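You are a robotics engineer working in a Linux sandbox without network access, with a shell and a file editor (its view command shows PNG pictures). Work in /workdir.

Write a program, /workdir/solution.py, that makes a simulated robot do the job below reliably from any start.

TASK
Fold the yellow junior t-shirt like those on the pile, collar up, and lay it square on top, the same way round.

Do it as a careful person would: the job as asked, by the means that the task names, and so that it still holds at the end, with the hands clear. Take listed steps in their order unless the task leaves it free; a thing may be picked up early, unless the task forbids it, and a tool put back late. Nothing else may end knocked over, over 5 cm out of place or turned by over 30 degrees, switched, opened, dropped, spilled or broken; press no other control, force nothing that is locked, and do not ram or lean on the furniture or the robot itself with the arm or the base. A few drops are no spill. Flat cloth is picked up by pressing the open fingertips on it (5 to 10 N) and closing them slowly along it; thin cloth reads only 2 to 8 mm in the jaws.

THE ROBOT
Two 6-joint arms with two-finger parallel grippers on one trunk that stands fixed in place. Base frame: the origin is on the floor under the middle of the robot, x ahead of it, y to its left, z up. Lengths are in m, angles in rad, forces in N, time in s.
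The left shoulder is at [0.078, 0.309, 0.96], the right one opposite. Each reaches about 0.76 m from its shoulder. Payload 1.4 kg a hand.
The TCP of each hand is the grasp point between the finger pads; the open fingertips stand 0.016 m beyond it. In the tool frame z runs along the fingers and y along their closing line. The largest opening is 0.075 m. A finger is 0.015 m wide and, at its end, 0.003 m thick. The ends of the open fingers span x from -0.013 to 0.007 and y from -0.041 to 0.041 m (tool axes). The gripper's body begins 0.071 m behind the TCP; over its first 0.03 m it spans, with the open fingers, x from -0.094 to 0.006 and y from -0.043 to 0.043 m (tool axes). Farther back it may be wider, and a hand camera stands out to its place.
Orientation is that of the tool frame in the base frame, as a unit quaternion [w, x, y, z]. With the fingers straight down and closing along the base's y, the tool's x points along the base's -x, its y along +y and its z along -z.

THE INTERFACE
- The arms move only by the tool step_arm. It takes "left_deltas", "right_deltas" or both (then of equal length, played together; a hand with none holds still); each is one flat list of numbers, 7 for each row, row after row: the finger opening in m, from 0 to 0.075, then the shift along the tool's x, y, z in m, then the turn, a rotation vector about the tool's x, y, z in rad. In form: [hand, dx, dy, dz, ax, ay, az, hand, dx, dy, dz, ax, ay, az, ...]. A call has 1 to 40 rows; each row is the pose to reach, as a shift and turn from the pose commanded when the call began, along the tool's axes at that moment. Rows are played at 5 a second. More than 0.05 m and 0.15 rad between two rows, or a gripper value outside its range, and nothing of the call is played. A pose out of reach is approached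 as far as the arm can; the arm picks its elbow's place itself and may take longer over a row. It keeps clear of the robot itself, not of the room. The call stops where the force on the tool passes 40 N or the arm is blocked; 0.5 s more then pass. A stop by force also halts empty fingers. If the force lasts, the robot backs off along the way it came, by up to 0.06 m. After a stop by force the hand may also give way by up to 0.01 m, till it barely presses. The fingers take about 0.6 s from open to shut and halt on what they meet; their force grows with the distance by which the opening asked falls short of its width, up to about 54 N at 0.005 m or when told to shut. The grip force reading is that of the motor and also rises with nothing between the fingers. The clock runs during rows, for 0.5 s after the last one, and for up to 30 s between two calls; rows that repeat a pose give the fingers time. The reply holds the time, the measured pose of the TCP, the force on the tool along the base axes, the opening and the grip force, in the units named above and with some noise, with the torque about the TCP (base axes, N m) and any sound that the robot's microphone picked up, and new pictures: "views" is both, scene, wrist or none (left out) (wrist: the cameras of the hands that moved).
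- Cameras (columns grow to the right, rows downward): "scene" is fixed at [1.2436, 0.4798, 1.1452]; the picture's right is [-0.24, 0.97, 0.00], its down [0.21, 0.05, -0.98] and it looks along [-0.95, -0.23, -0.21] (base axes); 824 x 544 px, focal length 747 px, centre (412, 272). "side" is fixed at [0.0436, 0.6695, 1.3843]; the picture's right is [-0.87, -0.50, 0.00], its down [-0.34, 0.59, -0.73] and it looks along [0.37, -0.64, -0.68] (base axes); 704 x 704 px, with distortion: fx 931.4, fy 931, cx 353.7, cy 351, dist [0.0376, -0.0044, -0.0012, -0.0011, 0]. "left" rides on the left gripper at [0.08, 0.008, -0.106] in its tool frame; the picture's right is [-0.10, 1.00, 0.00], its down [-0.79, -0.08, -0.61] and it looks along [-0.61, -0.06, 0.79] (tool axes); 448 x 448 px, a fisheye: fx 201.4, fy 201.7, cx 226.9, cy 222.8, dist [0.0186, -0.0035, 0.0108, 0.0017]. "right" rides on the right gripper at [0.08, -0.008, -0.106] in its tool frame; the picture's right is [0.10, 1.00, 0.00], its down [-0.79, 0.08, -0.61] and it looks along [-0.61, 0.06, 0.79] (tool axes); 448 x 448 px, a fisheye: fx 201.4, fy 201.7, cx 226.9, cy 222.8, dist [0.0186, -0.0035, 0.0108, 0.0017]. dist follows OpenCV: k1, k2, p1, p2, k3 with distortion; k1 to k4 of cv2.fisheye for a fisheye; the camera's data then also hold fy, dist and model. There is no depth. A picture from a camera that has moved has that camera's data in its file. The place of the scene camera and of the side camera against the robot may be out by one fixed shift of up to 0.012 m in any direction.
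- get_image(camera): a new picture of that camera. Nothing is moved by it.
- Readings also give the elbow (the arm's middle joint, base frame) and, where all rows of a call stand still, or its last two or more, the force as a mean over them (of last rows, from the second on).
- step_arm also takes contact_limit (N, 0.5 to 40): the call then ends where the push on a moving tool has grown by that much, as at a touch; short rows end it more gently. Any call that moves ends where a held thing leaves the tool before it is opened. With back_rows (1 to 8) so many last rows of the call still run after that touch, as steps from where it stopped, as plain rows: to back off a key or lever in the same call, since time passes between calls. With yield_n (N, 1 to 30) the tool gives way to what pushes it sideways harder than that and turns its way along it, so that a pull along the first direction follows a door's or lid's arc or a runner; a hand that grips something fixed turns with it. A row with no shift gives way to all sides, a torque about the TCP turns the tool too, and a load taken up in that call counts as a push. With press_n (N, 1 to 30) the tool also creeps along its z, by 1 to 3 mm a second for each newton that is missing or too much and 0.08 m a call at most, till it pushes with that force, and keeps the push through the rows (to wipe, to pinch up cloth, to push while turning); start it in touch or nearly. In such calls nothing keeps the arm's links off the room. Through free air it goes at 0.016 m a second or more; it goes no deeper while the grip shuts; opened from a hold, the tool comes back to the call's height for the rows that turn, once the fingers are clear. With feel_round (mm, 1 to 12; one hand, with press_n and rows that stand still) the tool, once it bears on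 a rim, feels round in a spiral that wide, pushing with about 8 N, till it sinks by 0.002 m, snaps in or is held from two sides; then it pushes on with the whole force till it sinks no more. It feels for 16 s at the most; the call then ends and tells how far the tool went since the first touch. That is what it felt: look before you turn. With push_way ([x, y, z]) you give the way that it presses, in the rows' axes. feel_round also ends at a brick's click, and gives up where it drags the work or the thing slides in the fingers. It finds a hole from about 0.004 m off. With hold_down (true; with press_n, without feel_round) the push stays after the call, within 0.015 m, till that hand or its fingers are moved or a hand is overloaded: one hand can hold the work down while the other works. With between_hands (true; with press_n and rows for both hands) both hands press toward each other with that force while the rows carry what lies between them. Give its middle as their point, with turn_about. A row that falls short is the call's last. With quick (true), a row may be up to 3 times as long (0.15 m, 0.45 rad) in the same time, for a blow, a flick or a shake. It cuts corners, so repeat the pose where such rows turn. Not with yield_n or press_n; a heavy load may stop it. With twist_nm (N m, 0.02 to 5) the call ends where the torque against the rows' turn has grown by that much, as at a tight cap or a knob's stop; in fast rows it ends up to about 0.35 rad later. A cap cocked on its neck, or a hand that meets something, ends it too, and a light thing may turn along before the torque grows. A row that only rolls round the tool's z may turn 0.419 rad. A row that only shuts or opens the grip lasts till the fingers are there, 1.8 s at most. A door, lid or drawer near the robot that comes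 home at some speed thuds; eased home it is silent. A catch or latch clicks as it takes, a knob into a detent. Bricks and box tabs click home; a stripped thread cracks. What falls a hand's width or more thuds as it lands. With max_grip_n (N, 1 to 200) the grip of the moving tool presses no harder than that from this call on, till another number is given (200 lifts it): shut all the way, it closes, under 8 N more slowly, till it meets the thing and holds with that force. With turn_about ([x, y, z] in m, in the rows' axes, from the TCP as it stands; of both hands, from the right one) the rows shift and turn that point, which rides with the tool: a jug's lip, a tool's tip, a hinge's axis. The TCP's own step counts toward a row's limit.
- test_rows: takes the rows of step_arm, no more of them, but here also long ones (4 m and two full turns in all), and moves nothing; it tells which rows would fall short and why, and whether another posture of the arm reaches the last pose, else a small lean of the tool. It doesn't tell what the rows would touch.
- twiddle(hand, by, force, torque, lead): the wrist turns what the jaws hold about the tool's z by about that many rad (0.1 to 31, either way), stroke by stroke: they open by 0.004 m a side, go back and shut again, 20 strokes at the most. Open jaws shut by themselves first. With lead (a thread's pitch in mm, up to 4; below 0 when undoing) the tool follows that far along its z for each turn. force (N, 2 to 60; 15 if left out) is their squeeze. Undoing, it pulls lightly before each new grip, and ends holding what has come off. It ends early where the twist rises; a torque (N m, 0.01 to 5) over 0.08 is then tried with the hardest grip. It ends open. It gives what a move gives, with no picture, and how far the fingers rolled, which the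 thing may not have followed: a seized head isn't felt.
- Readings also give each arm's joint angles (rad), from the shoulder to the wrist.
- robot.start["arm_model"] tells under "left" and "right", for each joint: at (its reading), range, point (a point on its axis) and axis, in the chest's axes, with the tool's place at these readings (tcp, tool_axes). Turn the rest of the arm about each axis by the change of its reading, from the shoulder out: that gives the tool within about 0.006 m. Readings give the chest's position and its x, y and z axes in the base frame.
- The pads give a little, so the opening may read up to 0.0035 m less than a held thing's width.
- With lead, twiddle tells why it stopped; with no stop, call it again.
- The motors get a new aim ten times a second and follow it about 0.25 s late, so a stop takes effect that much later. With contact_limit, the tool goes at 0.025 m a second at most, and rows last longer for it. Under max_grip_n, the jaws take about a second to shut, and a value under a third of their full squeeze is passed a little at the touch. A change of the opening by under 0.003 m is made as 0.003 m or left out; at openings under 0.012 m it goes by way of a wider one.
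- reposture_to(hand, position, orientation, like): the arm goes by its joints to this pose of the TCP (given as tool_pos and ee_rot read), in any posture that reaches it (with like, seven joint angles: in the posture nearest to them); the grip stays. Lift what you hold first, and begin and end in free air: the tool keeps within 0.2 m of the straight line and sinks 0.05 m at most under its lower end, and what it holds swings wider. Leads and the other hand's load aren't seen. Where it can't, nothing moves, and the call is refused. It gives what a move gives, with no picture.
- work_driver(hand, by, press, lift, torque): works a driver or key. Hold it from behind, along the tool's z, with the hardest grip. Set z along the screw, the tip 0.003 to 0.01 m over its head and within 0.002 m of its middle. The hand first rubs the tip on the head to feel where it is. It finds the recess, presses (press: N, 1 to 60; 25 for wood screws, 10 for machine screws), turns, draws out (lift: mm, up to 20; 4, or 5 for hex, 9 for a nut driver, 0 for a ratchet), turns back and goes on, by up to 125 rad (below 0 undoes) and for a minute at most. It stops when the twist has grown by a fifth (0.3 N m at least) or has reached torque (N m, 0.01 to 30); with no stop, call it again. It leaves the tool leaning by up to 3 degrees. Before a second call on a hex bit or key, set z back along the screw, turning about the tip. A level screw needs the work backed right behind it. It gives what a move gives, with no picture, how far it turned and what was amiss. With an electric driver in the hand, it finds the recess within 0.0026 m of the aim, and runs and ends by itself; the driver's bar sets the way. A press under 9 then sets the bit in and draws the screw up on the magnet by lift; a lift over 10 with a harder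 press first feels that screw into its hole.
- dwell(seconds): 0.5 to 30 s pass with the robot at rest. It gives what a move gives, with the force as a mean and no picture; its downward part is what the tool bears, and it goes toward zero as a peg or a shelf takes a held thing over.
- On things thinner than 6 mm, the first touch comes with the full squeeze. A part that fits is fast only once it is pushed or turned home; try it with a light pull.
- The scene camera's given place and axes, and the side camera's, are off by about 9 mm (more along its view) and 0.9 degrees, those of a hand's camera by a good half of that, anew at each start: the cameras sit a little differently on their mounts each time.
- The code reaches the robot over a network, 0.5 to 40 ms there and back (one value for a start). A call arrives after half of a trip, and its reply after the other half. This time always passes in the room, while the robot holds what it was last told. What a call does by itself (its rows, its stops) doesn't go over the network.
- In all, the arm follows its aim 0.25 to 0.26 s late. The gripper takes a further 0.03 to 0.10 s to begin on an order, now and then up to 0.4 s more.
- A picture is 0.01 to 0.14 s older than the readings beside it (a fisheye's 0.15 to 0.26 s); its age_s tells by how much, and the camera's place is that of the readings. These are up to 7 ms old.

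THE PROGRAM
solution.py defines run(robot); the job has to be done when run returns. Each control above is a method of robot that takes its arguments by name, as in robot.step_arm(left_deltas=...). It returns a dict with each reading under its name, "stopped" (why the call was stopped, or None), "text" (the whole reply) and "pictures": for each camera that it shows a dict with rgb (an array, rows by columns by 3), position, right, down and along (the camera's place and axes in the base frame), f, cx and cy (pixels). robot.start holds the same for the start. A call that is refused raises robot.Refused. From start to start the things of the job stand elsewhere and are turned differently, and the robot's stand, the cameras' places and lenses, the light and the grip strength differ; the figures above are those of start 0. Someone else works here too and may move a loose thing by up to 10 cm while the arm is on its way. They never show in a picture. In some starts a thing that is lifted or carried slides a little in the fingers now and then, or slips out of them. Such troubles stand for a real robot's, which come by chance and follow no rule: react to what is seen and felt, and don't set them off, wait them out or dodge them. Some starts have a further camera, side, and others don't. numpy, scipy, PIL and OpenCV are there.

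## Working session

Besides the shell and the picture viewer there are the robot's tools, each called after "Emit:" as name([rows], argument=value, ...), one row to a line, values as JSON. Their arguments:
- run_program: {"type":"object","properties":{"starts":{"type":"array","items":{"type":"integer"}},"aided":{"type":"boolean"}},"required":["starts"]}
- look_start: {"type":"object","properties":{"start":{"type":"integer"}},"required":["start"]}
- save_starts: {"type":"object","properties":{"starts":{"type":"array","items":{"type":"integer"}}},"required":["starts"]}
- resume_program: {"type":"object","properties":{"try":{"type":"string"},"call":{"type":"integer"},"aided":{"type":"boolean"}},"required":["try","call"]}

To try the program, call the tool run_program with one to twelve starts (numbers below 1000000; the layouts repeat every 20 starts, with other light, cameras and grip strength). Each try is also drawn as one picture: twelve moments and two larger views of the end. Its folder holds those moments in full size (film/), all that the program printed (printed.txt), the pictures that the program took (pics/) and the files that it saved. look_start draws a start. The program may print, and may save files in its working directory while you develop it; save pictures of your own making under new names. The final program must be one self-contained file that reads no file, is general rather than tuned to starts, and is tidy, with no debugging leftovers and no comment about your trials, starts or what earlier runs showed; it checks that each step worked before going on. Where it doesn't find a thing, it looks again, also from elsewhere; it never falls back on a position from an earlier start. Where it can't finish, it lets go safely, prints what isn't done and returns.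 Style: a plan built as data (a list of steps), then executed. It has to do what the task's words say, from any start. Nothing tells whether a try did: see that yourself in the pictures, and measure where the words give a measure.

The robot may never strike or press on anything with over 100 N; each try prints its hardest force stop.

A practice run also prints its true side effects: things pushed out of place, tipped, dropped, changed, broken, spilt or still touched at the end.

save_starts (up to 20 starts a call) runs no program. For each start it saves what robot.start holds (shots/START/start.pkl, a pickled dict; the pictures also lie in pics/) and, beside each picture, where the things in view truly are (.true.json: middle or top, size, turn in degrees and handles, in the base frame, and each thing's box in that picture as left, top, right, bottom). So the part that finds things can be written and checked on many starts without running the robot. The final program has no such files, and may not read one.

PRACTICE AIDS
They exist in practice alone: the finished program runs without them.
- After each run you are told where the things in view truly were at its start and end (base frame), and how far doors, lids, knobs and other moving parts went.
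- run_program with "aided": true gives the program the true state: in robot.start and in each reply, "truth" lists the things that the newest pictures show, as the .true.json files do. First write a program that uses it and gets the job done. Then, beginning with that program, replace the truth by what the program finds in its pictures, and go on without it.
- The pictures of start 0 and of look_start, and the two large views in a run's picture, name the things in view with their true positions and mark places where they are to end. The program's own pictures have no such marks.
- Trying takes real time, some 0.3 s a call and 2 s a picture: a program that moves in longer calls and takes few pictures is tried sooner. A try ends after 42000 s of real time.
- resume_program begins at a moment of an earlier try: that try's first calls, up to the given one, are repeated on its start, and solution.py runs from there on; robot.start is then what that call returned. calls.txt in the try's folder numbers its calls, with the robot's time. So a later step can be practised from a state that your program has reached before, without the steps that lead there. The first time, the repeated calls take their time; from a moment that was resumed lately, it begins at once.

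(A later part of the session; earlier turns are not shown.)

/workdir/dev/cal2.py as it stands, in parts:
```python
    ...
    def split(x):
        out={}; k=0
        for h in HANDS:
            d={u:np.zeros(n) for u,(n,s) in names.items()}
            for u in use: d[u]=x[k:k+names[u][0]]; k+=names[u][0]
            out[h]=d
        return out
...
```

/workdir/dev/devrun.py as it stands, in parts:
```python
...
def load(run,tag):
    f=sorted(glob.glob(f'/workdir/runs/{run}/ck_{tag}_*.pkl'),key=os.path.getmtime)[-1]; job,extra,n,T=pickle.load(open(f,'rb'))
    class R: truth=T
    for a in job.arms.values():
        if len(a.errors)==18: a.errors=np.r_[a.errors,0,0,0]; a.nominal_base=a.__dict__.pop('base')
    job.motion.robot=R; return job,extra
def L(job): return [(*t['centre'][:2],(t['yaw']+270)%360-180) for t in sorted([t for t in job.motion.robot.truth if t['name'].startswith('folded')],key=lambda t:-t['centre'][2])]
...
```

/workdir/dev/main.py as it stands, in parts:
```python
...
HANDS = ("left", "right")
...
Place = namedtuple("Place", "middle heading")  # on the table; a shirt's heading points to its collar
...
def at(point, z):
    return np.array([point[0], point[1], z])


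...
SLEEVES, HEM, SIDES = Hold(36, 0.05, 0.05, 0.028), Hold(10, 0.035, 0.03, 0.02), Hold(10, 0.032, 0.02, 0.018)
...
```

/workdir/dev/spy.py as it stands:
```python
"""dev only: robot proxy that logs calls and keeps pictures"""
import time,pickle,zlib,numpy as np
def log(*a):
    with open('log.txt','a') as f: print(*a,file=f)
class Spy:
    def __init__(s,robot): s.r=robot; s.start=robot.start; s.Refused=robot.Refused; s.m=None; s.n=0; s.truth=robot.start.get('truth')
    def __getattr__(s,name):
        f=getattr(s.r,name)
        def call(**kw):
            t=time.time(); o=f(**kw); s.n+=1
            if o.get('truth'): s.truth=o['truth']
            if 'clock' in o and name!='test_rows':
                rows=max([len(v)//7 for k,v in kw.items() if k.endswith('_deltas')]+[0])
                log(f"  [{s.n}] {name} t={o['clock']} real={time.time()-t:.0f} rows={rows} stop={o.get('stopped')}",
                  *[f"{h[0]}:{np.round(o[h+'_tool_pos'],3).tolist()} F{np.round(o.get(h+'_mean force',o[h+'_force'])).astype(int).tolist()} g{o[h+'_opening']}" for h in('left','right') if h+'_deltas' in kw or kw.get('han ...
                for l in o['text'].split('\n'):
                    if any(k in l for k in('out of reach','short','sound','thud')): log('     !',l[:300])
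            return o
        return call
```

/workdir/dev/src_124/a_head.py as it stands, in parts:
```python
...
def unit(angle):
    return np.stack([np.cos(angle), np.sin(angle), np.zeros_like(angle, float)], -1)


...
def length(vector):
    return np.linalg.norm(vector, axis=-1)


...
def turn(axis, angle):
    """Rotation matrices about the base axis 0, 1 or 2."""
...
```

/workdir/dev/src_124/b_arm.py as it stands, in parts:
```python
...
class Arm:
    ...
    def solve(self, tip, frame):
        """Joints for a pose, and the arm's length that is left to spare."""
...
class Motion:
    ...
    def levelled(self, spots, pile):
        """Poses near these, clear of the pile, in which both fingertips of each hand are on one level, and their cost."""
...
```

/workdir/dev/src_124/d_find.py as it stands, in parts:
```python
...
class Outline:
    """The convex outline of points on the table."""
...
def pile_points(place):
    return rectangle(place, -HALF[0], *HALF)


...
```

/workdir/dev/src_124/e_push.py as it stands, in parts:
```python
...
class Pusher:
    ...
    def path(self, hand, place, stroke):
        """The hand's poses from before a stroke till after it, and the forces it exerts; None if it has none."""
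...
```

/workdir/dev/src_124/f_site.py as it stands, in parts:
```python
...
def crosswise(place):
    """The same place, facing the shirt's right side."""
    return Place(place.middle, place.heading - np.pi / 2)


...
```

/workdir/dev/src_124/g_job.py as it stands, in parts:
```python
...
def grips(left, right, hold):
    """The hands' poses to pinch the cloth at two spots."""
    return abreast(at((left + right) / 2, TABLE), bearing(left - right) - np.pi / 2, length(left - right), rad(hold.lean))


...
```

Emit:
run_program(starts=[400,404,406,418,405,409,417,419,410,386,384,401], aided=true)

```text
start 400: the program ran to its end; ended at 1603 s after 887 calls; force stops 0; side effects: none; picture: runs/124_start400/film.png
truly, at the start (base frame, m): yellow junior t-shirt middle [0.365, 0.343, 0.77], its own corners (two of the hem, then the upper outer ends) [[0.351, 0.309, 0.742], [0.389, 0.337, 0.742], [0.456, 0.342, 0.741], [0.277, 0.381, 0.741]], the middle of its top edge [0.379, 0.406, 0.741], 21% lying open; folded yellow t-shirt middle [0.538, 0.168, 0.792], turned -35.0 degrees; folded yellow t-shirt middle [0.534, 0.172, 0.771], turned -33.0 degrees; folded yellow t-shirt middle [0.542, 0.174, 0.75], turned -36.0 degrees
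truly, at the end (base frame, m): yellow junior t-shirt middle [0.538, 0.155, 0.813], its own corners (two of the hem, then the upper outer ends) [[0.562, 0.233, 0.804], [0.619, 0.192, 0.804], [0.548, 0.183, 0.803], [0.548, 0.15, 0.815]], the middle of its top edge [0.607, 0.251, 0.793], 31% lying open; folded yellow t-shirt middle [0.535, 0.148, 0.792], turned -38.0 degrees; folded yellow t-shirt middle [0.54, 0.158, 0.771], turned -38.0 degrees; folded yellow t-shirt middle [0.536, 0.158, 0.75], turned -34.0 degrees
Could not fold the shirt in half: a hand got too little cloth or too much
Could not fold its sides under and lay it on the pile: the shirt is not folded in half
The shirt lies folded on the pile.

start 404: the program ran to its end; ended at 466 s after 221 calls; force stops 0; side effects: none; picture: runs/124_start404/film.png
truly, at the start (base frame, m): yellow junior t-shirt middle [0.45, 0.074, 0.77], its own corners (two of the hem, then the upper outer ends) [[0.423, 0.049, 0.742], [0.469, 0.059, 0.742], [0.532, 0.033, 0.741], [0.387, 0.146, 0.741]], the middle of its top edge [0.49, 0.125, 0.741], 20% lying open
truly, at the end (base frame, m): yellow junior t-shirt middle [0.7, -0.087, 0.813], its own corners (two of the hem, then the upper outer ends) [[0.722, -0.005, 0.806], [0.758, -0.053, 0.81], [0.706, -0.042, 0.803], [0.741, -0.084, 0.811]], the middle of its top edge [0.766, 0.021, 0.8], 33% lying open; folded yellow t-shirt middle [0.699, -0.078, 0.792], turned -37.0 degrees; folded yellow t-shirt middle [0.698, -0.074, 0.771], turned -36.0 degrees; folded yellow t-shirt middle [0.702, -0.075, 0.75], turned -36.0 degrees
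The shirt lies folded on the pile.

start 406: the program ran to its end; ended at 536 s after 263 calls; force stops 0; side effects: none; picture: runs/124_start406/film.png
truly, at the start (base frame, m): yellow junior t-shirt middle [0.441, 0.092, 0.77], its own corners (two of the hem, then the upper outer ends) [[0.41, 0.074, 0.742], [0.457, 0.073, 0.742], [0.513, 0.035, 0.741], [0.395, 0.176, 0.741]], the middle of its top edge [0.491, 0.134, 0.741], 21% lying open
truly, at the end (base frame, m): yellow junior t-shirt middle [0.693, -0.003, 0.813], its own corners (two of the hem, then the upper outer ends) [[0.734, 0.048, 0.816], [0.759, 0.005, 0.808], [0.699, 0.028, 0.803], [0.743, -0.004, 0.816]], the middle of its top edge [0.794, 0.065, 0.787], 32% lying open; folded yellow t-shirt middle [0.692, -0.006, 0.792], turned -57.0 degrees; folded yellow t-shirt middle [0.698, -0.009, 0.771], turned -54.0 degrees; folded yellow t-shirt middle [0.704, -0.012, 0.75], turned -54.0 degrees
The shirt lies folded on the pile.

start 418: the program ran to its end; ended at 540 s after 230 calls; force stops 0; side effects: none; picture: runs/124_start418/film.png
truly, at the start (base frame, m): yellow junior t-shirt middle [0.371, 0.094, 0.77], its own corners (two of the hem, then the upper outer ends) [[0.343, 0.07, 0.742], [0.39, 0.079, 0.742], [0.452, 0.052, 0.741], [0.31, 0.168, 0.741]], the middle of its top edge [0.412, 0.145, 0.741], 21% lying open; folded yellow t-shirt middle [0.639, -0.129, 0.792], turned -19.0 degrees; folded yellow t-shirt middle [0.642, -0.133, 0.771], turned -18.0 degrees; folded yellow t-shirt middle [0.649, -0.129, 0.75], turned -21.0 degrees
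truly, at the end (base frame, m): yellow junior t-shirt middle [0.63, -0.12, 0.815], its own corners (two of the hem, then the upper outer ends) [[0.626, -0.039, 0.804], [0.685, -0.072, 0.807], [0.648, -0.093, 0.803], [0.591, -0.048, 0.815]], the middle of its top edge [0.666, -0.008, 0.789], 32% lying open; folded yellow t-shirt middle [0.632, -0.124, 0.792], turned -20.0 degrees; folded yellow t-shirt middle [0.636, -0.127, 0.771], turned -20.0 degrees; folded yellow t-shirt middle [0.641, -0.127, 0.75], turned -21.0 degrees
The shirt lies folded on the pile.

start 405: the program ran to its end; ended at 385 s after 132 calls; force stops 0; side effects: none; picture: runs/124_start405/film.png
truly, at the start (base frame, m): yellow junior t-shirt middle [0.426, -0.106, 0.77], its own corners (two of the hem, then the upper outer ends) [[0.39, -0.107, 0.742], [0.432, -0.129, 0.742], [0.464, -0.189, 0.741], [0.423, -0.01, 0.741]], the middle of its top edge [0.49, -0.091, 0.741], 21% lying open; folded yellow t-shirt middle [0.467, -0.351, 0.792], turned -78.0 degrees; folded yellow t-shirt middle [0.467, -0.347, 0.771], turned -77.0 degrees; folded yellow t-shirt middle [0.475, -0.35, 0.75], turned -80.0 degrees
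truly, at the end (base frame, m): yellow junior t-shirt middle [0.451, -0.35, 0.813], its own corners (two of the hem, then the upper outer ends) [[0.524, -0.293, 0.808], [0.521, -0.376, 0.803], [0.459, -0.333, 0.803], [0.502, -0.369, 0.815]], the middle of its top edge [0.571, -0.336, 0.804], 31% lying open; folded yellow t-shirt middle [0.458, -0.346, 0.792], turned -85.0 degrees; folded yellow t-shirt middle [0.459, -0.341, 0.771], turned -84.0 degrees; folded yellow t-shirt middle [0.466, -0.345, 0.75], turned -85.0 degrees
The shirt lies folded on the pile.

start 409: the program ran to its end; ended at 370 s after 151 calls; force stops 0; side effects: none; picture: runs/124_start409/film.png
truly, at the start (base frame, m): yellow junior t-shirt middle [0.399, -0.022, 0.77], its own corners (two of the hem, then the upper outer ends) [[0.367, -0.041, 0.742], [0.415, -0.041, 0.742], [0.471, -0.079, 0.741], [0.352, 0.061, 0.741]], the middle of its top edge [0.449, 0.019, 0.741], 21% lying open; folded yellow t-shirt middle [0.393, -0.268, 0.792], turned -77.0 degrees; folded yellow t-shirt middle [0.393, -0.265, 0.771], turned -76.0 degrees; folded yellow t-shirt middle [0.4, -0.268, 0.75], turned -78.0 degrees
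truly, at the end (base frame, m): yellow junior t-shirt middle [0.39, -0.281, 0.814], its own corners (two of the hem, then the upper outer ends) [[0.455, -0.218, 0.814], [0.451, -0.285, 0.81], [0.408, -0.253, 0.803], [0.421, -0.303, 0.816]], the middle of its top edge [0.51, -0.248, 0.795], 32% lying open; folded yellow t-shirt middle [0.392, -0.277, 0.792], turned -78.0 degrees; folded yellow t-shirt middle [0.393, -0.273, 0.771], turned -77.0 degrees; folded yellow t-shirt middle [0.398, -0.275, 0.75], turned -79.0 degrees
The shirt lies folded on the pile.

start 417: the program ran to its end; ended at 420 s after 157 calls; force stops 0; side effects: none; picture: runs/124_start417/film.png
truly, at the start (base frame, m): yellow junior t-shirt middle [0.344, -0.024, 0.77], its own corners (two of the hem, then the upper outer ends) [[0.308, -0.023, 0.742], [0.348, -0.048, 0.742], [0.375, -0.11, 0.741], [0.349, 0.071, 0.741]], the middle of its top edge [0.409, -0.015, 0.741], 21% lying open; folded yellow t-shirt middle [0.467, -0.224, 0.792], turned -75.0 degrees; folded yellow t-shirt middle [0.466, -0.223, 0.771], turned -73.0 degrees; folded yellow t-shirt middle [0.474, -0.225, 0.75], turned -76.0 degrees
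truly, at the end (base frame, m): yellow junior t-shirt middle [0.443, -0.235, 0.814], its own corners (two of the hem, then the upper outer ends) [[0.494, -0.177, 0.807], [0.522, -0.256, 0.81], [0.462, -0.227, 0.803], [0.489, -0.262, 0.816]], the middle of its top edge [0.563, -0.203, 0.804], 32% lying open; folded yellow t-shirt middle [0.452, -0.232, 0.792], turned -79.0 degrees; folded yellow t-shirt middle [0.452, -0.227, 0.771], turned -78.0 degrees; folded yellow t-shirt middle [0.458, -0.229, 0.75], turned -78.0 degrees
The shirt lies folded on the pile.

start 419: the program ran to its end; ended at 482 s after 200 calls; force stops 0; side effects: none; picture: runs/124_start419/film.png
truly, at the start (base frame, m): yellow junior t-shirt middle [0.517, -0.099, 0.77], its own corners (two of the hem, then the upper outer ends) [[0.482, -0.091, 0.742], [0.516, -0.123, 0.742], [0.53, -0.19, 0.741], [0.541, -0.007, 0.741]], the middle of its top edge [0.582, -0.103, 0.741], 21% lying open; folded yellow t-shirt middle [0.451, -0.468, 0.792], turned -118.0 degrees; folded yellow t-shirt middle [0.447, -0.463, 0.771], turned -116.0 degrees; folded yellow t-shirt middle [0.45, -0.472, 0.75], turned -119.0 degrees
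truly, at the end (base frame, m): yellow junior t-shirt middle [0.443, -0.463, 0.813], its own corners (two of the hem, then the upper outer ends) [[0.523, -0.477, 0.807], [0.486, -0.516, 0.806], [0.47, -0.463, 0.803], [0.462, -0.515, 0.819]], the middle of its top edge [0.55, -0.526, 0.803], 32% lying open; folded yellow t-shirt middle [0.45, -0.463, 0.792], turned -121.0 degrees; folded yellow t-shirt middle [0.447, -0.459, 0.771], turned -120.0 degrees; folded yellow t-shirt middle [0.447, -0.462, 0.75], turned -120.0 degrees
The shirt lies folded on the pile.

start 410: the program ran to its end; ended at 408 s after 178 calls; force stops 0; side effects: none; picture: runs/124_start410/film.png
truly, at the start (base frame, m): yellow junior t-shirt middle [0.37, -0.038, 0.77], its own corners (two of the hem, then the upper outer ends) [[0.334, -0.039, 0.742], [0.374, -0.062, 0.742], [0.405, -0.123, 0.741], [0.371, 0.057, 0.741]], the middle of its top edge [0.434, -0.027, 0.741], 20% lying open; folded yellow t-shirt middle [0.43, -0.311, 0.792], turned -92.0 degrees; folded yellow t-shirt middle [0.429, -0.311, 0.771], turned -91.0 degrees; folded yellow t-shirt middle [0.434, -0.319, 0.75], turned -93.0 degrees
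truly, at the end (base frame, m): yellow junior t-shirt middle [0.43, -0.307, 0.814], its own corners (two of the hem, then the upper outer ends) [[0.511, -0.248, 0.81], [0.478, -0.322, 0.806], [0.448, -0.303, 0.81], [0.475, -0.335, 0.814]], the middle of its top edge [0.557, -0.312, 0.798], 32% lying open; folded yellow t-shirt middle [0.435, -0.303, 0.792], turned -94.0 degrees; folded yellow t-shirt middle [0.435, -0.305, 0.771], turned -93.0 degrees; folded yellow t-shirt middle [0.439, -0.309, 0.75], turned -94.0 degrees
The shirt lies folded on the pile.

start 386: the program ran to its end; ended at 542 s after 243 calls; force stops 0; side effects: none; picture: runs/124_start386/film.png
truly, at the start (base frame, m): yellow junior t-shirt middle [0.441, 0.092, 0.77], its own corners (two of the hem, then the upper outer ends) [[0.41, 0.074, 0.742], [0.457, 0.073, 0.742], [0.513, 0.035, 0.741], [0.395, 0.176, 0.741]], the middle of its top edge [0.491, 0.134, 0.741], 21% lying open; folded yellow t-shirt middle [0.692, 0.012, 0.792], turned -59.0 degrees
truly, at the end (base frame, m): yellow junior t-shirt middle [0.692, 0.003, 0.814], its own corners (two of the hem, then the upper outer ends) [[0.728, 0.073, 0.815], [0.759, -0.002, 0.813], [0.716, 0.03, 0.803], [0.728, -0.016, 0.817]], the middle of its top edge [0.792, 0.076, 0.796], 32% lying open; folded yellow t-shirt middle [0.691, 0.001, 0.792], turned -58.0 degrees; folded yellow t-shirt middle [0.696, -0.004, 0.771], turned -57.0 degrees; folded yellow t-shirt middle [0.701, -0.005, 0.75], turned -58.0 degrees
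Could not fold the shirt in half: a hand got too little cloth or too much
The shirt lies folded on the pile.

start 384: the program ran to its end; ended at 497 s after 231 calls; force stops 0; side effects: none; picture: runs/124_start384/film.png
truly, at the start (base frame, m): yellow junior t-shirt middle [0.45, 0.074, 0.77], its own corners (two of the hem, then the upper outer ends) [[0.423, 0.049, 0.742], [0.469, 0.059, 0.742], [0.532, 0.033, 0.741], [0.387, 0.146, 0.741]], the middle of its top edge [0.49, 0.125, 0.741], 20% lying open
truly, at the end (base frame, m): yellow junior t-shirt middle [0.689, -0.072, 0.813], its own corners (two of the hem, then the upper outer ends) [[0.672, 0.003, 0.812], [0.736, -0.047, 0.809], [0.693, -0.039, 0.803], [0.715, -0.066, 0.811]], the middle of its top edge [0.754, 0.032, 0.796], 33% lying open; folded yellow t-shirt middle [0.69, -0.072, 0.792], turned -38.0 degrees; folded yellow t-shirt middle [0.689, -0.068, 0.771], turned -36.0 degrees; folded yellow t-shirt middle [0.694, -0.067, 0.75], turned -37.0 degrees
Could not fold the shirt in half: a hand got too little cloth or too much
The shirt lies folded on the pile.

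start 401: the program ran to its end; ended at 454 s after 195 calls; force stops 0; side effects: none; picture: runs/124_start401/film.png
truly, at the start (base frame, m): yellow junior t-shirt middle [0.387, -0.19, 0.77], its own corners (two of the hem, then the upper outer ends) [[0.351, -0.183, 0.742], [0.386, -0.215, 0.742], [0.403, -0.28, 0.741], [0.408, -0.097, 0.741]], the middle of its top edge [0.452, -0.192, 0.741], 21% lying open; folded yellow t-shirt middle [0.47, -0.466, 0.792], turned -83.0 degrees; folded yellow t-shirt middle [0.471, -0.461, 0.771], turned -82.0 degrees; folded yellow t-shirt middle [0.478, -0.468, 0.75], turned -85.0 degrees
truly, at the end (base frame, m): yellow junior t-shirt middle [0.448, -0.47, 0.813], its own corners (two of the hem, then the upper outer ends) [[0.526, -0.424, 0.808], [0.516, -0.495, 0.804], [0.459, -0.455, 0.803], [0.515, -0.492, 0.812]], the middle of its top edge [0.574, -0.471, 0.802], 32% lying open; folded yellow t-shirt middle [0.452, -0.466, 0.792], turned -88.0 degrees; folded yellow t-shirt middle [0.454, -0.465, 0.771], turned -88.0 degrees; folded yellow t-shirt middle [0.455, -0.468, 0.75], turned -88.0 degrees
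The shirt lies folded on the pile.
```

```bash
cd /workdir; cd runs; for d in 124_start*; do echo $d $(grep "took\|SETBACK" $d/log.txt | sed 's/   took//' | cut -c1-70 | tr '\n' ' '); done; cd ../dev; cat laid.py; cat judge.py
```

```text
124_start384 [0.0038, 0.0045] [0.0022, 0.004] [0.0025, 0.0] >> SETBACK Setback('a hand got too little cloth or too much') [0.0023, 0.0014] [0.0072, 0.005]
124_start386 [0.0038, 0.0038] [0.0026, 0.0038] [0.0032, 0.0] >> SETBACK Setback('a hand got too little cloth or too much') [0.0035, 0.0019] [0.0067, 0.0045]
124_start400 [0.0043, 0.0151] [0.0034, 0.0036] [0.0032, 0.0034] [0.0032, 0.0] >> SETBACK Setback('a hand got too little cloth or too much') [0.0032, 0.0024] >> SETBACK Crumpled('the shirt is not folded in half') [0.0046, 0.0019] [0.0031, 0.0036] [0.0031, 0.002] [0.007, 0.0058]
124_start401 [0.004, 0.004] [0.003, 0.0026] [0.0019, 0.0026] [0.0063, 0.0062]
124_start404 [0.0034, 0.0048] [0.0028, 0.0031] [0.0031, 0.0022] [0.0062, 0.0059]
124_start405 [0.004, 0.004] [0.0031, 0.0042] [0.0022, 0.0031] [0.0064, 0.0062]
124_start406 [0.0036, 0.0038] [0.0031, 0.0041] [0.0036, 0.0019] [0.006, 0.0058]
124_start409 [0.0034, 0.0036] [0.0027, 0.0029] [0.0034, 0.002] [0.0064, 0.0059]
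124_start410 [0.0036, 0.0042] [0.0021, 0.0034] [0.0023, 0.0021] [0.0061, 0.0059]
124_start417 [0.0037, 0.0044] [0.0037, 0.0037] [0.0037, 0.003] [0.0067, 0.0063]
124_start418 [0.004, 0.0044] [0.0022, 0.0032] [0.0026, 0.0032] [0.006, 0.006]
124_start419 [0.0038, 0.0038] [0.0036, 0.0031] [0.0026, 0.0029] [0.0067, 0.0062]
#!/usr/bin/env python3
"""laid.py MODE size rundirs: top views (collar up) of the half-folded (h), laid (l) state, raw pictures (r); prints sizes against the pile"""
from devrun import *
from geo import sheet
def top(v,place,z,R,n=400):
    a=np.linspace(R,-R,n); g=np.stack(np.meshgrid(a,a,[0.],indexing='ij'),-1)[:,:,0]@turn(2,place.heading).T+at(place.middle,z)
    return v.sample(v.rgb,g).astype('u1'),lambda p:tuple(((R-((np.array(p)[:3]-at(place.middle,0))@turn(2,place.heading))[1::-1])/(2*R)*(n-1)).astype(int).tolist())
def rel(p,pl): return np.round((np.array(p)-at(pl.middle,PILE_TOP))@turn(2,pl.heading)*1e3).astype(int).tolist()
if __name__=='__main__':
  ims=[]; mode=sys.argv[1]
  for run in sys.argv[3:]:
    if '_' not in run: runs=[os.path.basename(d) for d in sorted(glob.glob(f'/workdir/runs/{int(run):03d}_start*'))]
    else: runs=[run]
    for run in runs:
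      for k in mode:
        try: job,_=load(run,{'h':'print','l':'laid','r':'laid','L':'laid','R':'laid'}[k])
        except IndexError: continue
        sh,pl=truth(job); V=job.calibration.views[-4:]; V=sorted(V,key=lambda v:length(at(v.position-job.middle,0)))
        if k in'rR':
            for v in (V if k=='R' else V[-1:]):
                c=v.pixels(at(pl.middle,.8)); ims.append(cv2.resize(cv2.getRectSubPix(v.rgb,(230,230),tuple(map(float,c))),(400,400),interpolation=cv2.INTER_CUBIC))
            continue
        place=Place(job.middle,job.half_site.heading) if k=='h' else pl
        for v in V[:2 if k=='L' else 1]:
            im,px=top(v,place,.755 if k=='h' else .825,.25 if k=='h' else .16)
            if k!='h': cv2.polylines(im,[np.array([px(p) for p in pile_points(pl)[[0,2,8,6]]])],True,(255,0,255),1)
            for p,c in zip(list(sh['own_corners'])+[sh['neck']],[(0,0,0),(0,0,0),(255,0,0),(0,0,255),(255,255,255)]): cv2.circle(im,px(p),3,c,-1)
            for p in sh['corners']: cv2.circle(im,px(p),3,(0,255,255),1)
            cv2.putText(im,run.replace('_start','/'),(5,18),0,.6,(255,255,255),2); ims.append(im)
        if k in 'lL': print(run,'mid',rel(sh['centre'],pl),'size',sh.get('size'),'yaw',sh.get('yaw'),'corners',[rel(p,pl) for p in sh['corners']],'top',sh['top_z'])
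  sheet(ims,int(os.environ.get("C",4)),'/workdir/v/s.png',int(sys.argv[2]))
#!/usr/bin/env python3
"""judge.py size RUN [starts]: top view (collar up, box = size of a pile shirt) from the last pictures that show the print"""
import sys,os,glob,types
from main import *
import geo
def view(f):
    c=geo.load(f); v=View.__new__(View); v.rgb=c['rgb']; v.position=np.array(c['position'])
    v.lens=Lens(c,Pose(np.zeros(3),np.eye(3))); v.axes=v.lens.mount.frame; v.clear=v.lens.clear>0; v.yellow,v.red,v.green=v.colours(); return v
ims=[]; Z=.826; n=400; R=.16; K=int(os.environ.get('K',1))
for d in sorted(glob.glob(f'/workdir/runs/{int(sys.argv[2]):03d}_start*')):
    s=d.split('start')[1]
    if sys.argv[3:] and s not in sys.argv[3:]: continue
    C=[]
    for f in sorted(glob.glob(d+'/pics/*_[lr]*.png'))[::-1][:int(os.environ.get('N',14))]:
        v=view(f); S=prints([v],Z,(.5,-.2),.6)
        if not S: continue
        p=place_of(S[:1],Z); a=np.linspace(R,-R,n); g=np.stack(np.meshgrid(a,a,[0.],indexing='ij'),-1)[:,:,0]@turn(2,p.heading).T+at(p.middle,Z)
        clear=v.sample(v.clear,g)[40:-40,60:-60].mean(); C.append((length(at(v.position-p.middle,0))+3*(1-clear),f,v,g))
    for _,f,v,g in sorted(C,key=lambda c:c[0])[:K]:
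        m=ndimage.binary_opening(v.sample(v.yellow,g)>.5,disc(3)); L,_=ndimage.label(m); m=L==L[n//2,n//2]
        (cx,cy),(w,h),an=cv2.minAreaRect(np.argwhere(m)[:,::-1].astype('f4'))
        if abs(an)>45: w,h,an=h,w,an-90*np.sign(an)
        px=2*R/(n-1); M=cv2.getRotationMatrix2D((cx,cy),an,1); M[:,2]+=[n/2-cx,n/2-cy]
        im=cv2.warpAffine(v.sample(v.rgb,g).astype('u1'),M,(n,n)); b=(HALF[::-1]/px).astype(int)
        cv2.rectangle(im,tuple((n//2-b).tolist()),tuple((n//2+b).tolist()),(255,0,255),1)
        cv2.putText(im,'%s %dx%d'%(s,h*px*1e3,w*px*1e3),(5,18),0,.6,(255,255,255),2); ims.append(im)
geo.sheet(ims,4,'/workdir/v/s.png',int(sys.argv[1]))
```

```bash
cd /workdir/dev; rm -f ../v/s.png; python3 laid.py l 400 124; python3 t_lean.py 124
```

```text
124_start384 mid [0, 0, 11] size None yaw None corners [[106, 107, 13], [-106, 87, 9], [-97, -105, 18], [116, -84, 14]] top 0.836
124_start386 mid [1, 1, 12] size None yaw None corners [[119, 95, 10], [-97, 93, 18], [-91, -100, 21], [103, -97, 1]] top 0.843
124_start400 mid [7, 2, 11] size None yaw None corners [[122, 91, 12], [-86, 101, 12], [-87, -98, 16], [99, -104, 5]] top 0.833
124_start401 mid [-5, -5, 11] size None yaw None corners [[102, 95, 4], [-111, 83, 18], [-112, -90, 24], [101, -102, 3]] top 0.831
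124_start404 mid [-6, -6, 11] size None yaw None corners [[108, 97, 11], [-104, 93, 18], [-108, -106, 7], [111, -99, 5]] top 0.83
124_start405 mid [-7, -3, 11] size None yaw None corners [[99, 107, 10], [-106, 86, 13], [-107, -95, 17], [90, -106, 2]] top 0.836
124_start406 mid [3, 3, 11] size None yaw None corners [[114, 99, -3], [-96, 96, 18], [-98, -94, 19], [116, -92, 3]] top 0.834
124_start409 mid [-3, -3, 12] size None yaw None corners [[103, 100, 1], [-108, 85, 24], [-99, -106, 9], [115, -89, 9]] top 0.832
124_start410 mid [-5, -4, 12] size None yaw None corners [[102, 101, 13], [-104, 90, 16], [-109, -94, 7], [111, -95, 12]] top 0.834
124_start417 mid [-9, -2, 12] size None yaw None corners [[106, 102, 5], [-105, 93, 11], [-110, -93, 6], [98, -98, 13]] top 0.836
124_start418 mid [3, 3, 12] size None yaw None corners [[117, 94, -2], [-100, 95, 15], [-98, -93, 18], [109, -95, 11]] top 0.837
124_start419 mid [-6, -3, 11] size None yaw None corners [[106, 97, 5], [-105, 89, 18], [-110, -102, 12], [103, -87, 15]] top 0.835
124_start384  l pinch  28/  0 hang  45/ -2 out -17  r pinch  26/  0 hang  11/  2 out  15  dz -7
124_start386  l pinch  28/  1 hang  47/  0 out -19  r pinch  26/  0 hang   6/ -0 out  20  dz 3
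124_start400  l pinch  23/  9 hang  30/  8 out  -7  r pinch  26/ -0 hang  51/  9 out -25  dz -2
124_start401  l pinch  28/ -0 hang  40/ -6 out -12  r pinch  26/  0 hang  16/  5 out  10  dz -12
124_start404  l pinch  28/  3 hang  44/  0 out -16  r pinch  26/ -0 hang  13/  2 out  13  dz -1
124_start405  l pinch  28/  0 hang  44/ -3 out -16  r pinch  26/  0 hang  18/  6 out   8  dz -6
124_start406  l pinch  28/  1 hang  46/ -1 out -18  r pinch  26/  0 hang   8/  1 out  18  dz -2
124_start409  l pinch  28/  0 hang  44/ -5 out -16  r pinch  26/  0 hang  15/  5 out  11  dz -6
124_start410  l pinch  28/ -0 hang  40/ -4 out -12  r pinch  26/ -0 hang  19/  5 out   7  dz -11
124_start417  l pinch  28/  3 hang  42/ -6 out -14  r pinch  26/ -0 hang  18/  7 out   8  dz -8
124_start418  l pinch  28/  0 hang  46/ -0 out -18  r pinch  26/ -0 hang  10/  2 out  16  dz -7
124_start419  l pinch  28/  0 hang  44/ -4 out -16  r pinch  26/ -0 hang  17/  4 out   9  dz -5
```

View /workdir/v/s.png

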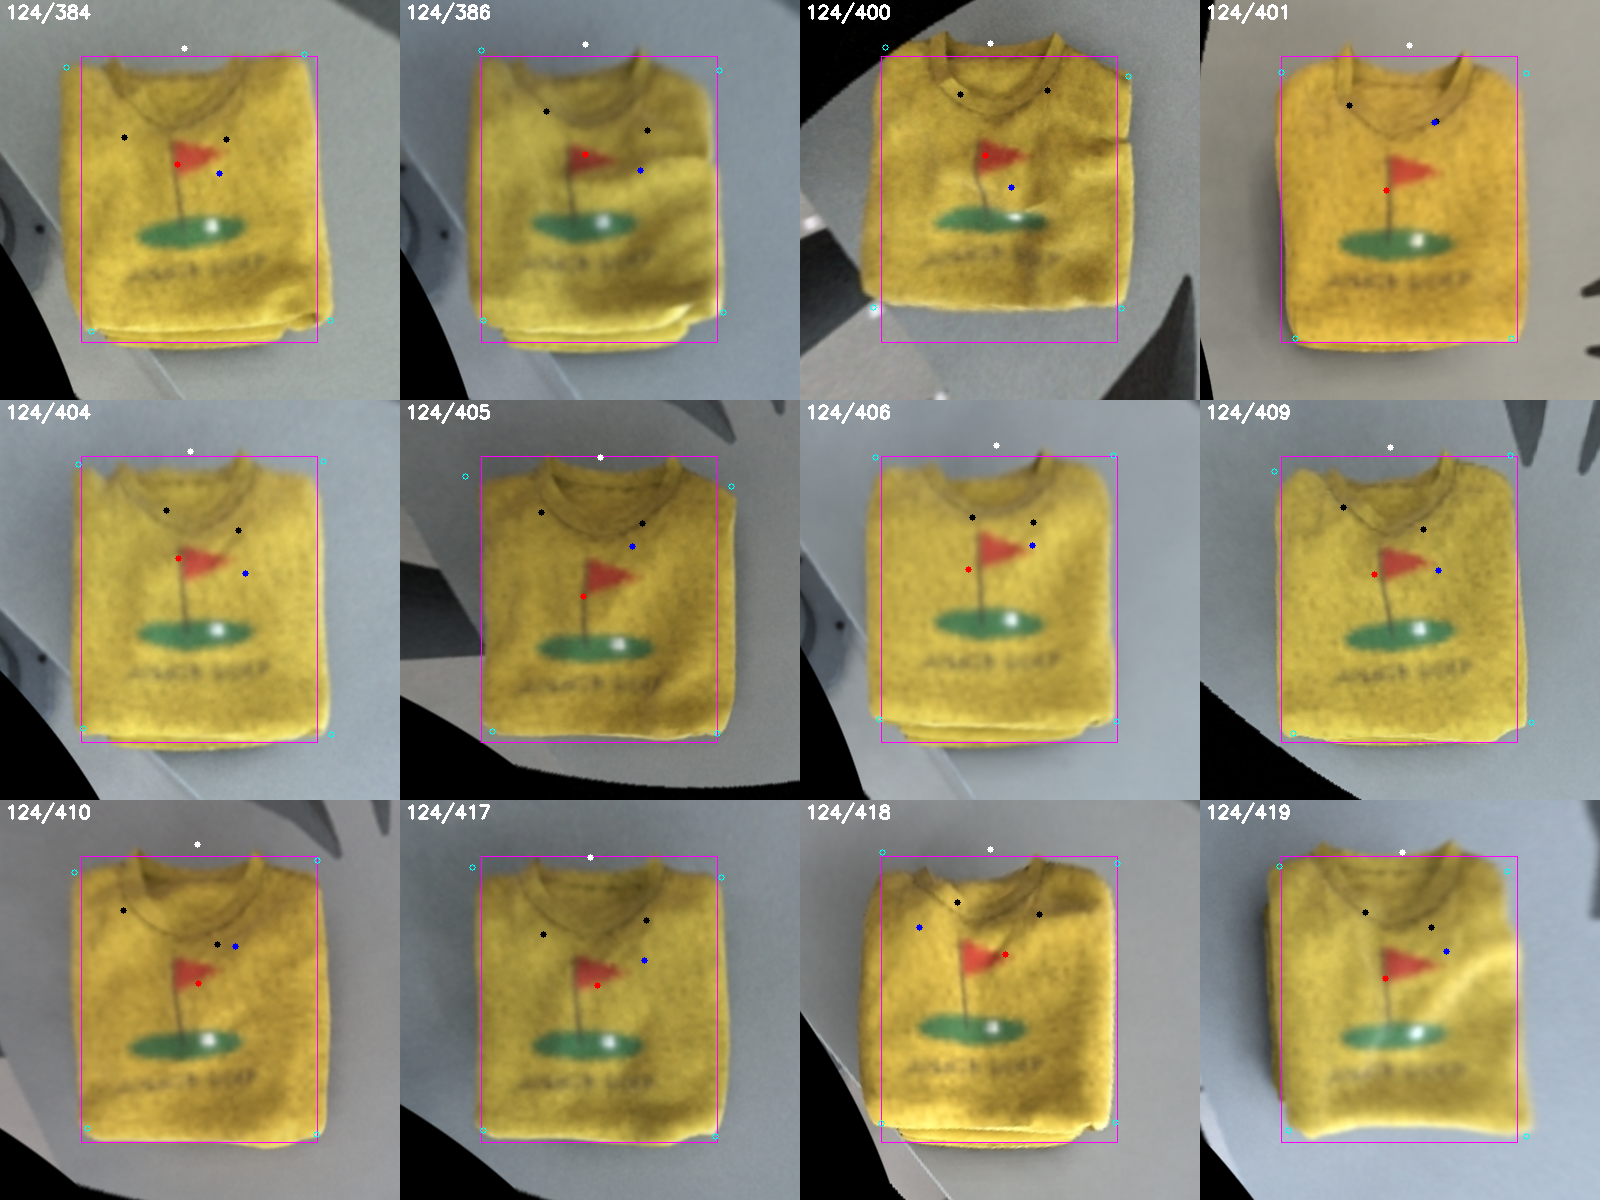

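```bash
cd /workdir/dev; cat > t_half.py <<'EOF'
from devrun import *
import re
rows=[]
for run in sys.argv[1:]:
  for d in sorted(glob.glob(f'/workdir/runs/{int(run):03d}_start*')):
    r=os.path.basename(d); L=open(d+'/log.txt').read().split('\n')
    try: job,_=load(r,'print')
    except IndexError: continue
    m=job.motion
    for i,l in enumerate(L):
        if not l.startswith('   flat'): continue
        x,y,hd,e0,e1=map(float,re.search(r'array\(\[\s*([-\d.]+)\s*,\s*([-\d.]+)\s*,.*?float64\(([-\d.e]+)\)\) \[\s*([-\d.]+)\s+([-\d.]+)',l).groups())
        t=[k for k in L[i:i+12] if k.startswith('   took')]
        if not t: continue
        g=eval(t[0][8:]); line=crosswise(Place(np.array([x,y,0])-.124*unit(hd),hd))
        sp,c=m.levelled(grips(*(line.middle+e*unit(line.heading) for e in (e0+.022,e1-.022)),SIDES),Outline([[5,5,0],[5,6,0],[6,5,0]]) if 0 else Outline(pile_points(job.pile)))
        for k,h in enumerate(HANDS):
            F=turn(2,hd).T@sp[h].frame; z=F[:,2]; q=m.arms[h].solve(*sp[h])[0]
            rows.append((h,g[k],r,'lean %3.0f tilt %3.0f ytilt %4.1f ytw %3.0f'%(np.degrees(np.arcsin(z[1]))*(2*k-1),np.degrees(np.arctan2(z[0],-z[2])),np.degrees(np.arcsin(F[2,1])),np.degrees(np.arcsin(F[1,1]))),'r %.2f'%length(at(sp[h].tip-m.arms[h].base,0)),'q',np.round(np.degrees(q)).astype(int),'hd %.0f w %.3f'%(np.degrees(hd),e1-e0)))
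for r in sorted(rows,key=lambda r:r[:2]): print(*r)
EOF
python3 t_half.py 124 111 109
```

```text
left 0.0019 124_start401 lean  10 tilt  -0 ytilt -0.0 ytw  -0 r 0.39 q [ -8  44 101  33 -10  82] hd 0 w 0.308
left 0.0022 124_start405 lean  10 tilt   0 ytilt  0.0 ytw  -0 r 0.39 q [ -2  42 101  36 -10  88] hd -0 w 0.315
left 0.0022 109_start278 lean  10 tilt   0 ytilt  0.0 ytw   0 r 0.37 q [  8  39 106  35 -10  97] hd 2 w 0.315
left 0.0022 109_start284 lean  10 tilt   0 ytilt -0.5 ytw   3 r 0.43 q [ 14  51  86  48  -9 117] hd -16 w 0.318
left 0.0023 124_start384 lean  10 tilt   0 ytilt -0.6 ytw   3 r 0.43 q [ 14  50  86  48  -9 117] hd -17 w 0.321
left 0.0023 124_start410 lean  10 tilt   0 ytilt  0.0 ytw   0 r 0.37 q [ -8  39 108  32 -10  84] hd -2 w 0.318
left 0.0023 109_start270 lean  10 tilt  -0 ytilt -0.0 ytw   0 r 0.36 q [ -6  37 110  31 -10  84] hd 0 w 0.321
left 0.0023 109_start300 lean  10 tilt   0 ytilt -0.9 ytw   5 r 0.45 q [ 13  55  78  52  -9 114] hd -16 w 0.320
left 0.0025 124_start384 lean  10 tilt   0 ytilt -0.4 ytw   2 r 0.43 q [ 13  50  87  48  -9 117] hd -16 w 0.316
left 0.0026 124_start418 lean  10 tilt   0 ytilt  0.0 ytw   0 r 0.38 q [ 10  40 106  35 -10  98] hd 2 w 0.311
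left 0.0026 124_start419 lean  10 tilt   0 ytilt  0.0 ytw   0 r 0.39 q [ -3  43 102  34 -10  86] hd 2 w 0.319
left 0.0026 111_start426 lean  10 tilt   0 ytilt -0.7 ytw   4 r 0.42 q [ 14  48  91  46  -9 115] hd -15 w 0.317
left 0.0028 111_start440 lean  10 tilt   0 ytilt -1.4 ytw   8 r 0.42 q [ 16  49  89  47  -9 113] hd -15 w 0.315
left 0.0029 111_start426 lean  10 tilt   0 ytilt -0.9 ytw   5 r 0.41 q [ 14  47  92  45  -9 115] hd -15 w 0.319
left 0.003 111_start446 lean  10 tilt   0 ytilt -0.8 ytw   4 r 0.42 q [ 14  48  91  46  -9 115] hd -15 w 0.316
left 0.003 109_start273 lean  10 tilt   0 ytilt -0.4 ytw   2 r 0.44 q [  9  51  85  48  -9 114] hd -17 w 0.318
left 0.0031 124_start400 lean  10 tilt   0 ytilt -1.2 ytw   7 r 0.43 q [ 15  50  87  48  -9 114] hd -16 w 0.324
left 0.0031 124_start404 lean  10 tilt   0 ytilt -0.4 ytw   2 r 0.43 q [ 14  50  87  47  -9 118] hd -15 w 0.323
left 0.0032 124_start386 lean  10 tilt   0 ytilt -0.5 ytw   3 r 0.42 q [ 13  48  90  46  -9 115] hd -15 w 0.324
left 0.0032 124_start400 lean  10 tilt   0 ytilt -0.7 ytw   4 r 0.41 q [ 14  47  93  45  -9 114] hd -14 w 0.321
left 0.0032 124_start400 lean  10 tilt   0 ytilt -1.0 ytw   6 r 0.41 q [ 14  47  94  44  -9 114] hd -15 w 0.317
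left 0.0032 111_start429 lean  10 tilt   0 ytilt  0.0 ytw   0 r 0.39 q [ -9  42 103  34 -10  82] hd -1 w 0.316
left 0.0032 109_start262 lean  10 tilt  -0 ytilt -0.0 ytw   0 r 0.40 q [ -9  44  98  36 -10  83] hd -2 w 0.319
left 0.0032 109_start266 lean  10 tilt   0 ytilt -0.2 ytw   1 r 0.42 q [ 13  47  92  45  -9 115] hd -12 w 0.318
left 0.0032 109_start267 lean  10 tilt   0 ytilt  0.0 ytw   0 r 0.38 q [ -6  41 106  32 -10  84] hd 0 w 0.320
left 0.0032 109_start268 lean  10 tilt   0 ytilt -0.0 ytw   0 r 0.38 q [ -8  41 106  31 -10  78] hd 4 w 0.320
left 0.0033 109_start266 lean  10 tilt   0 ytilt -0.1 ytw   1 r 0.41 q [ 14  46  95  43  -9 115] hd -11 w 0.320
left 0.0034 124_start409 lean  10 tilt  -0 ytilt  0.0 ytw  -0 r 0.38 q [ -7  41 105  33 -10  83] hd -1 w 0.316
left 0.0034 111_start430 lean  10 tilt   0 ytilt  0.0 ytw   0 r 0.36 q [ -5  37 112  30 -10  85] hd -0 w 0.320
left 0.0034 111_start460 lean  10 tilt  -0 ytilt -0.6 ytw   3 r 0.45 q [ 12  54  79  52  -9 114] hd -15 w 0.313
left 0.0034 109_start264 lean  10 tilt   0 ytilt -0.9 ytw   5 r 0.43 q [ 14  51  86  49  -8 117] hd -18 w 0.312
left 0.0034 109_start284 lean  10 tilt   0 ytilt -0.5 ytw   3 r 0.41 q [ 12  46  95  44  -9 117] hd -17 w 0.328
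left 0.0035 124_start386 lean  10 tilt   0 ytilt -0.6 ytw   3 r 0.42 q [ 12  47  91  46  -9 115] hd -16 w 0.323
left 0.0035 111_start420 lean  10 tilt   0 ytilt -0.7 ytw   4 r 0.39 q [ 22  44 101  40  -9 113] hd -5 w 0.320
left 0.0036 124_start406 lean  10 tilt   0 ytilt -1.2 ytw   7 r 0.42 q [ 14  49  89  47  -9 114] hd -17 w 0.318
left 0.0036 111_start439 lean  10 tilt   0 ytilt  0.0 ytw   0 r 0.38 q [ -7  42 105  31 -10  79] hd 3 w 0.316
left 0.0036 109_start260 lean  10 tilt   0 ytilt -0.9 ytw   5 r 0.46 q [ 15  56  75  53  -9 114] hd -14 w 0.321
left 0.0036 109_start269 lean  10 tilt  -0 ytilt -0.0 ytw   0 r 0.37 q [ -8  40 107  31 -10  82] hd -0 w 0.314
left 0.0036 109_start300 lean  10 tilt   0 ytilt -1.0 ytw   5 r 0.45 q [ 11  54  79  52  -9 114] hd -19 w 0.317
left 0.0037 124_start417 lean  10 tilt   0 ytilt  0.0 ytw   0 r 0.39 q [ -1  42 103  35 -10  89] hd 0 w 0.314
left 0.0037 111_start437 lean  10 tilt   0 ytilt  0.0 ytw   0 r 0.39 q [  0  42 103  34 -10  90] hd 0 w 0.318
right 0.0 124_start384 lean  17 tilt   3 ytilt -2.9 ytw   0 r 0.56 q [ 53  72  46  45   4 -21] hd -16 w 0.316
right 0.0 124_start386 lean  17 tilt   3 ytilt -3.2 ytw   0 r 0.55 q [ 52  68  53  43   4 -23] hd -15 w 0.324
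right 0.0 124_start400 lean  17 tilt   3 ytilt -3.1 ytw   0 r 0.55 q [ 54  69  50  44   4 -22] hd -14 w 0.321
right 0.0 111_start426 lean  17 tilt   3 ytilt -3.1 ytw   0 r 0.56 q [ 53  73  42  47   4 -22] hd -15 w 0.317
right 0.0 109_start284 lean  17 tilt   3 ytilt -2.9 ytw   0 r 0.56 q [ 54  73  43  47   3 -20] hd -16 w 0.318
right 0.0011 111_start446 lean  17 tilt   3 ytilt -3.0 ytw   0 r 0.56 q [ 53  72  44  47   4 -22] hd -15 w 0.316
right 0.0014 124_start384 lean  18 tilt   3 ytilt -2.7 ytw   0 r 0.55 q [ 54  70  49  43   3 -19] hd -17 w 0.321
right 0.0018 111_start426 lean  17 tilt   3 ytilt -2.9 ytw   0 r 0.56 q [ 54  72  46  45   4 -21] hd -15 w 0.319
right 0.0018 109_start273 lean  17 tilt   3 ytilt -3.1 ytw   0 r 0.55 q [ 51  69  52  42   4 -22] hd -17 w 0.318
right 0.0019 124_start386 lean  14 tilt   2 ytilt -1.5 ytw   0 r 0.54 q [ 52  73  40  53   4 -22] hd -16 w 0.323
right 0.0019 124_start406 lean  18 tilt   3 ytilt -2.7 ytw   0 r 0.56 q [ 54  71  46  46   3 -19] hd -17 w 0.318
right 0.0019 109_start266 lean  17 tilt   4 ytilt -3.5 ytw   0 r 0.56 q [ 52  73  42  48   4 -26] hd -12 w 0.318
right 0.0019 109_start266 lean  17 tilt   4 ytilt -3.7 ytw   0 r 0.56 q [ 52  72  44  47   4 -27] hd -11 w 0.320
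right 0.002 124_start400 lean  18 tilt   3 ytilt -2.7 ytw   0 r 0.56 q [ 54  73  43  47   3 -20] hd -16 w 0.324
right 0.002 124_start409 lean  10 tilt   0 ytilt -0.0 ytw   0 r 0.47 q [ 38  58  73  43   8 -51] hd -1 w 0.316
right 0.0021 124_start410 lean  10 tilt   0 ytilt -0.0 ytw   0 r 0.48 q [ 38  59  69  45   8 -49] hd -2 w 0.318
right 0.0022 124_start404 lean  17 tilt   3 ytilt -2.9 ytw   0 r 0.55 q [ 53  71  48  44   4 -21] hd -15 w 0.323
right 0.0022 111_start439 lean  10 tilt  -0 ytilt  0.0 ytw  -0 r 0.48 q [ 39  60  68  46   8 -54] hd 3 w 0.316
right 0.0022 111_start440 lean  21 tilt   4 ytilt -4.0 ytw   0 r 0.57 q [ 55  70  49  40   3 -19] hd -15 w 0.315
right 0.0022 109_start260 lean  28 tilt  -0 ytilt  0.4 ytw  -0 r 0.59 q [ 49  73  45  37  13 -25] hd -14 w 0.321
right 0.0023 109_start262 lean  10 tilt   0 ytilt -0.0 ytw   0 r 0.46 q [ 38  55  78  40   8 -50] hd -2 w 0.319
right 0.0024 124_start400 lean  17 tilt   3 ytilt -2.8 ytw   0 r 0.55 q [ 55  69  50  43   3 -20] hd -15 w 0.317
right 0.0025 109_start269 lean  10 tilt   0 ytilt -0.0 ytw   0 r 0.47 q [ 38  56  75  43   8 -52] hd -0 w 0.314
right 0.0026 124_start401 lean  10 tilt   0 ytilt -0.0 ytw  -0 r 0.47 q [ 39  59  71  44   8 -51] hd 0 w 0.308
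right 0.0026 111_start430 lean  10 tilt  -0 ytilt -0.0 ytw   0 r 0.49 q [ 40  62  64  47   8 -50] hd -0 w 0.320
right 0.0027 109_start264 lean  21 tilt   4 ytilt -3.6 ytw   0 r 0.57 q [ 55  69  51  38   3 -17] hd -18 w 0.312
right 0.0028 109_start268 lean  10 tilt  -0 ytilt  0.0 ytw  -0 r 0.48 q [ 38  59  71  44   8 -55] hd 4 w 0.320
right 0.0029 124_start419 lean  10 tilt  -0 ytilt -0.0 ytw  -0 r 0.50 q [ 41  66  57  50   8 -50] hd 2 w 0.319
right 0.0029 111_start429 lean  10 tilt   0 ytilt -0.0 ytw  -0 r 0.46 q [ 37  56  76  42   8 -51] hd -1 w 0.316
right 0.0029 111_start460 lean  24 tilt  -2 ytilt  2.3 ytw  -0 r 0.58 q [ 48  74  42  43  13 -24] hd -15 w 0.313
right 0.0029 109_start270 lean  10 tilt  -0 ytilt  0.0 ytw  -0 r 0.49 q [ 39  62  64  48   8 -51] hd 0 w 0.321
right 0.003 124_start417 lean  10 tilt   0 ytilt -0.0 ytw   0 r 0.51 q [ 42  67  54  53   7 -48] hd 0 w 0.314
right 0.003 109_start300 lean  24 tilt  -3 ytilt  2.7 ytw  -0 r 0.57 q [ 49  71  46  41  12 -22] hd -16 w 0.320
right 0.003 109_start300 lean  18 tilt   3 ytilt -2.7 ytw   0 r 0.56 q [ 52  72  45  46   3 -19] hd -19 w 0.317
right 0.0031 124_start405 lean  10 tilt   0 ytilt -0.0 ytw   0 r 0.50 q [ 41  66  57  51   7 -48] hd -0 w 0.315
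right 0.0031 109_start278 lean  21 tilt   0 ytilt -0.0 ytw   0 r 0.55 q [ 45  69  50  46  15 -45] hd 2 w 0.315
right 0.0031 109_start284 lean  10 tilt  -0 ytilt -0.0 ytw  -0 r 0.52 q [ 55  71  46  54   3 -17] hd -17 w 0.328
right 0.0032 124_start418 lean  21 tilt  -0 ytilt  0.1 ytw  -0 r 0.56 q [ 45  72  45  48  15 -45] hd 2 w 0.311
right 0.0032 111_start437 lean  10 tilt  -0 ytilt -0.0 ytw  -0 r 0.51 q [ 42  67  55  51   7 -48] hd 0 w 0.318
right 0.0032 109_start267 lean  10 tilt  -0 ytilt  0.0 ytw  -0 r 0.49 q [ 38  61  66  47   8 -52] hd 0 w 0.320
right 0.0035 111_start420 lean  28 tilt   1 ytilt -0.8 ytw   0 r 0.58 q [ 53  70  50  35  13 -28] hd -5 w 0.320
```

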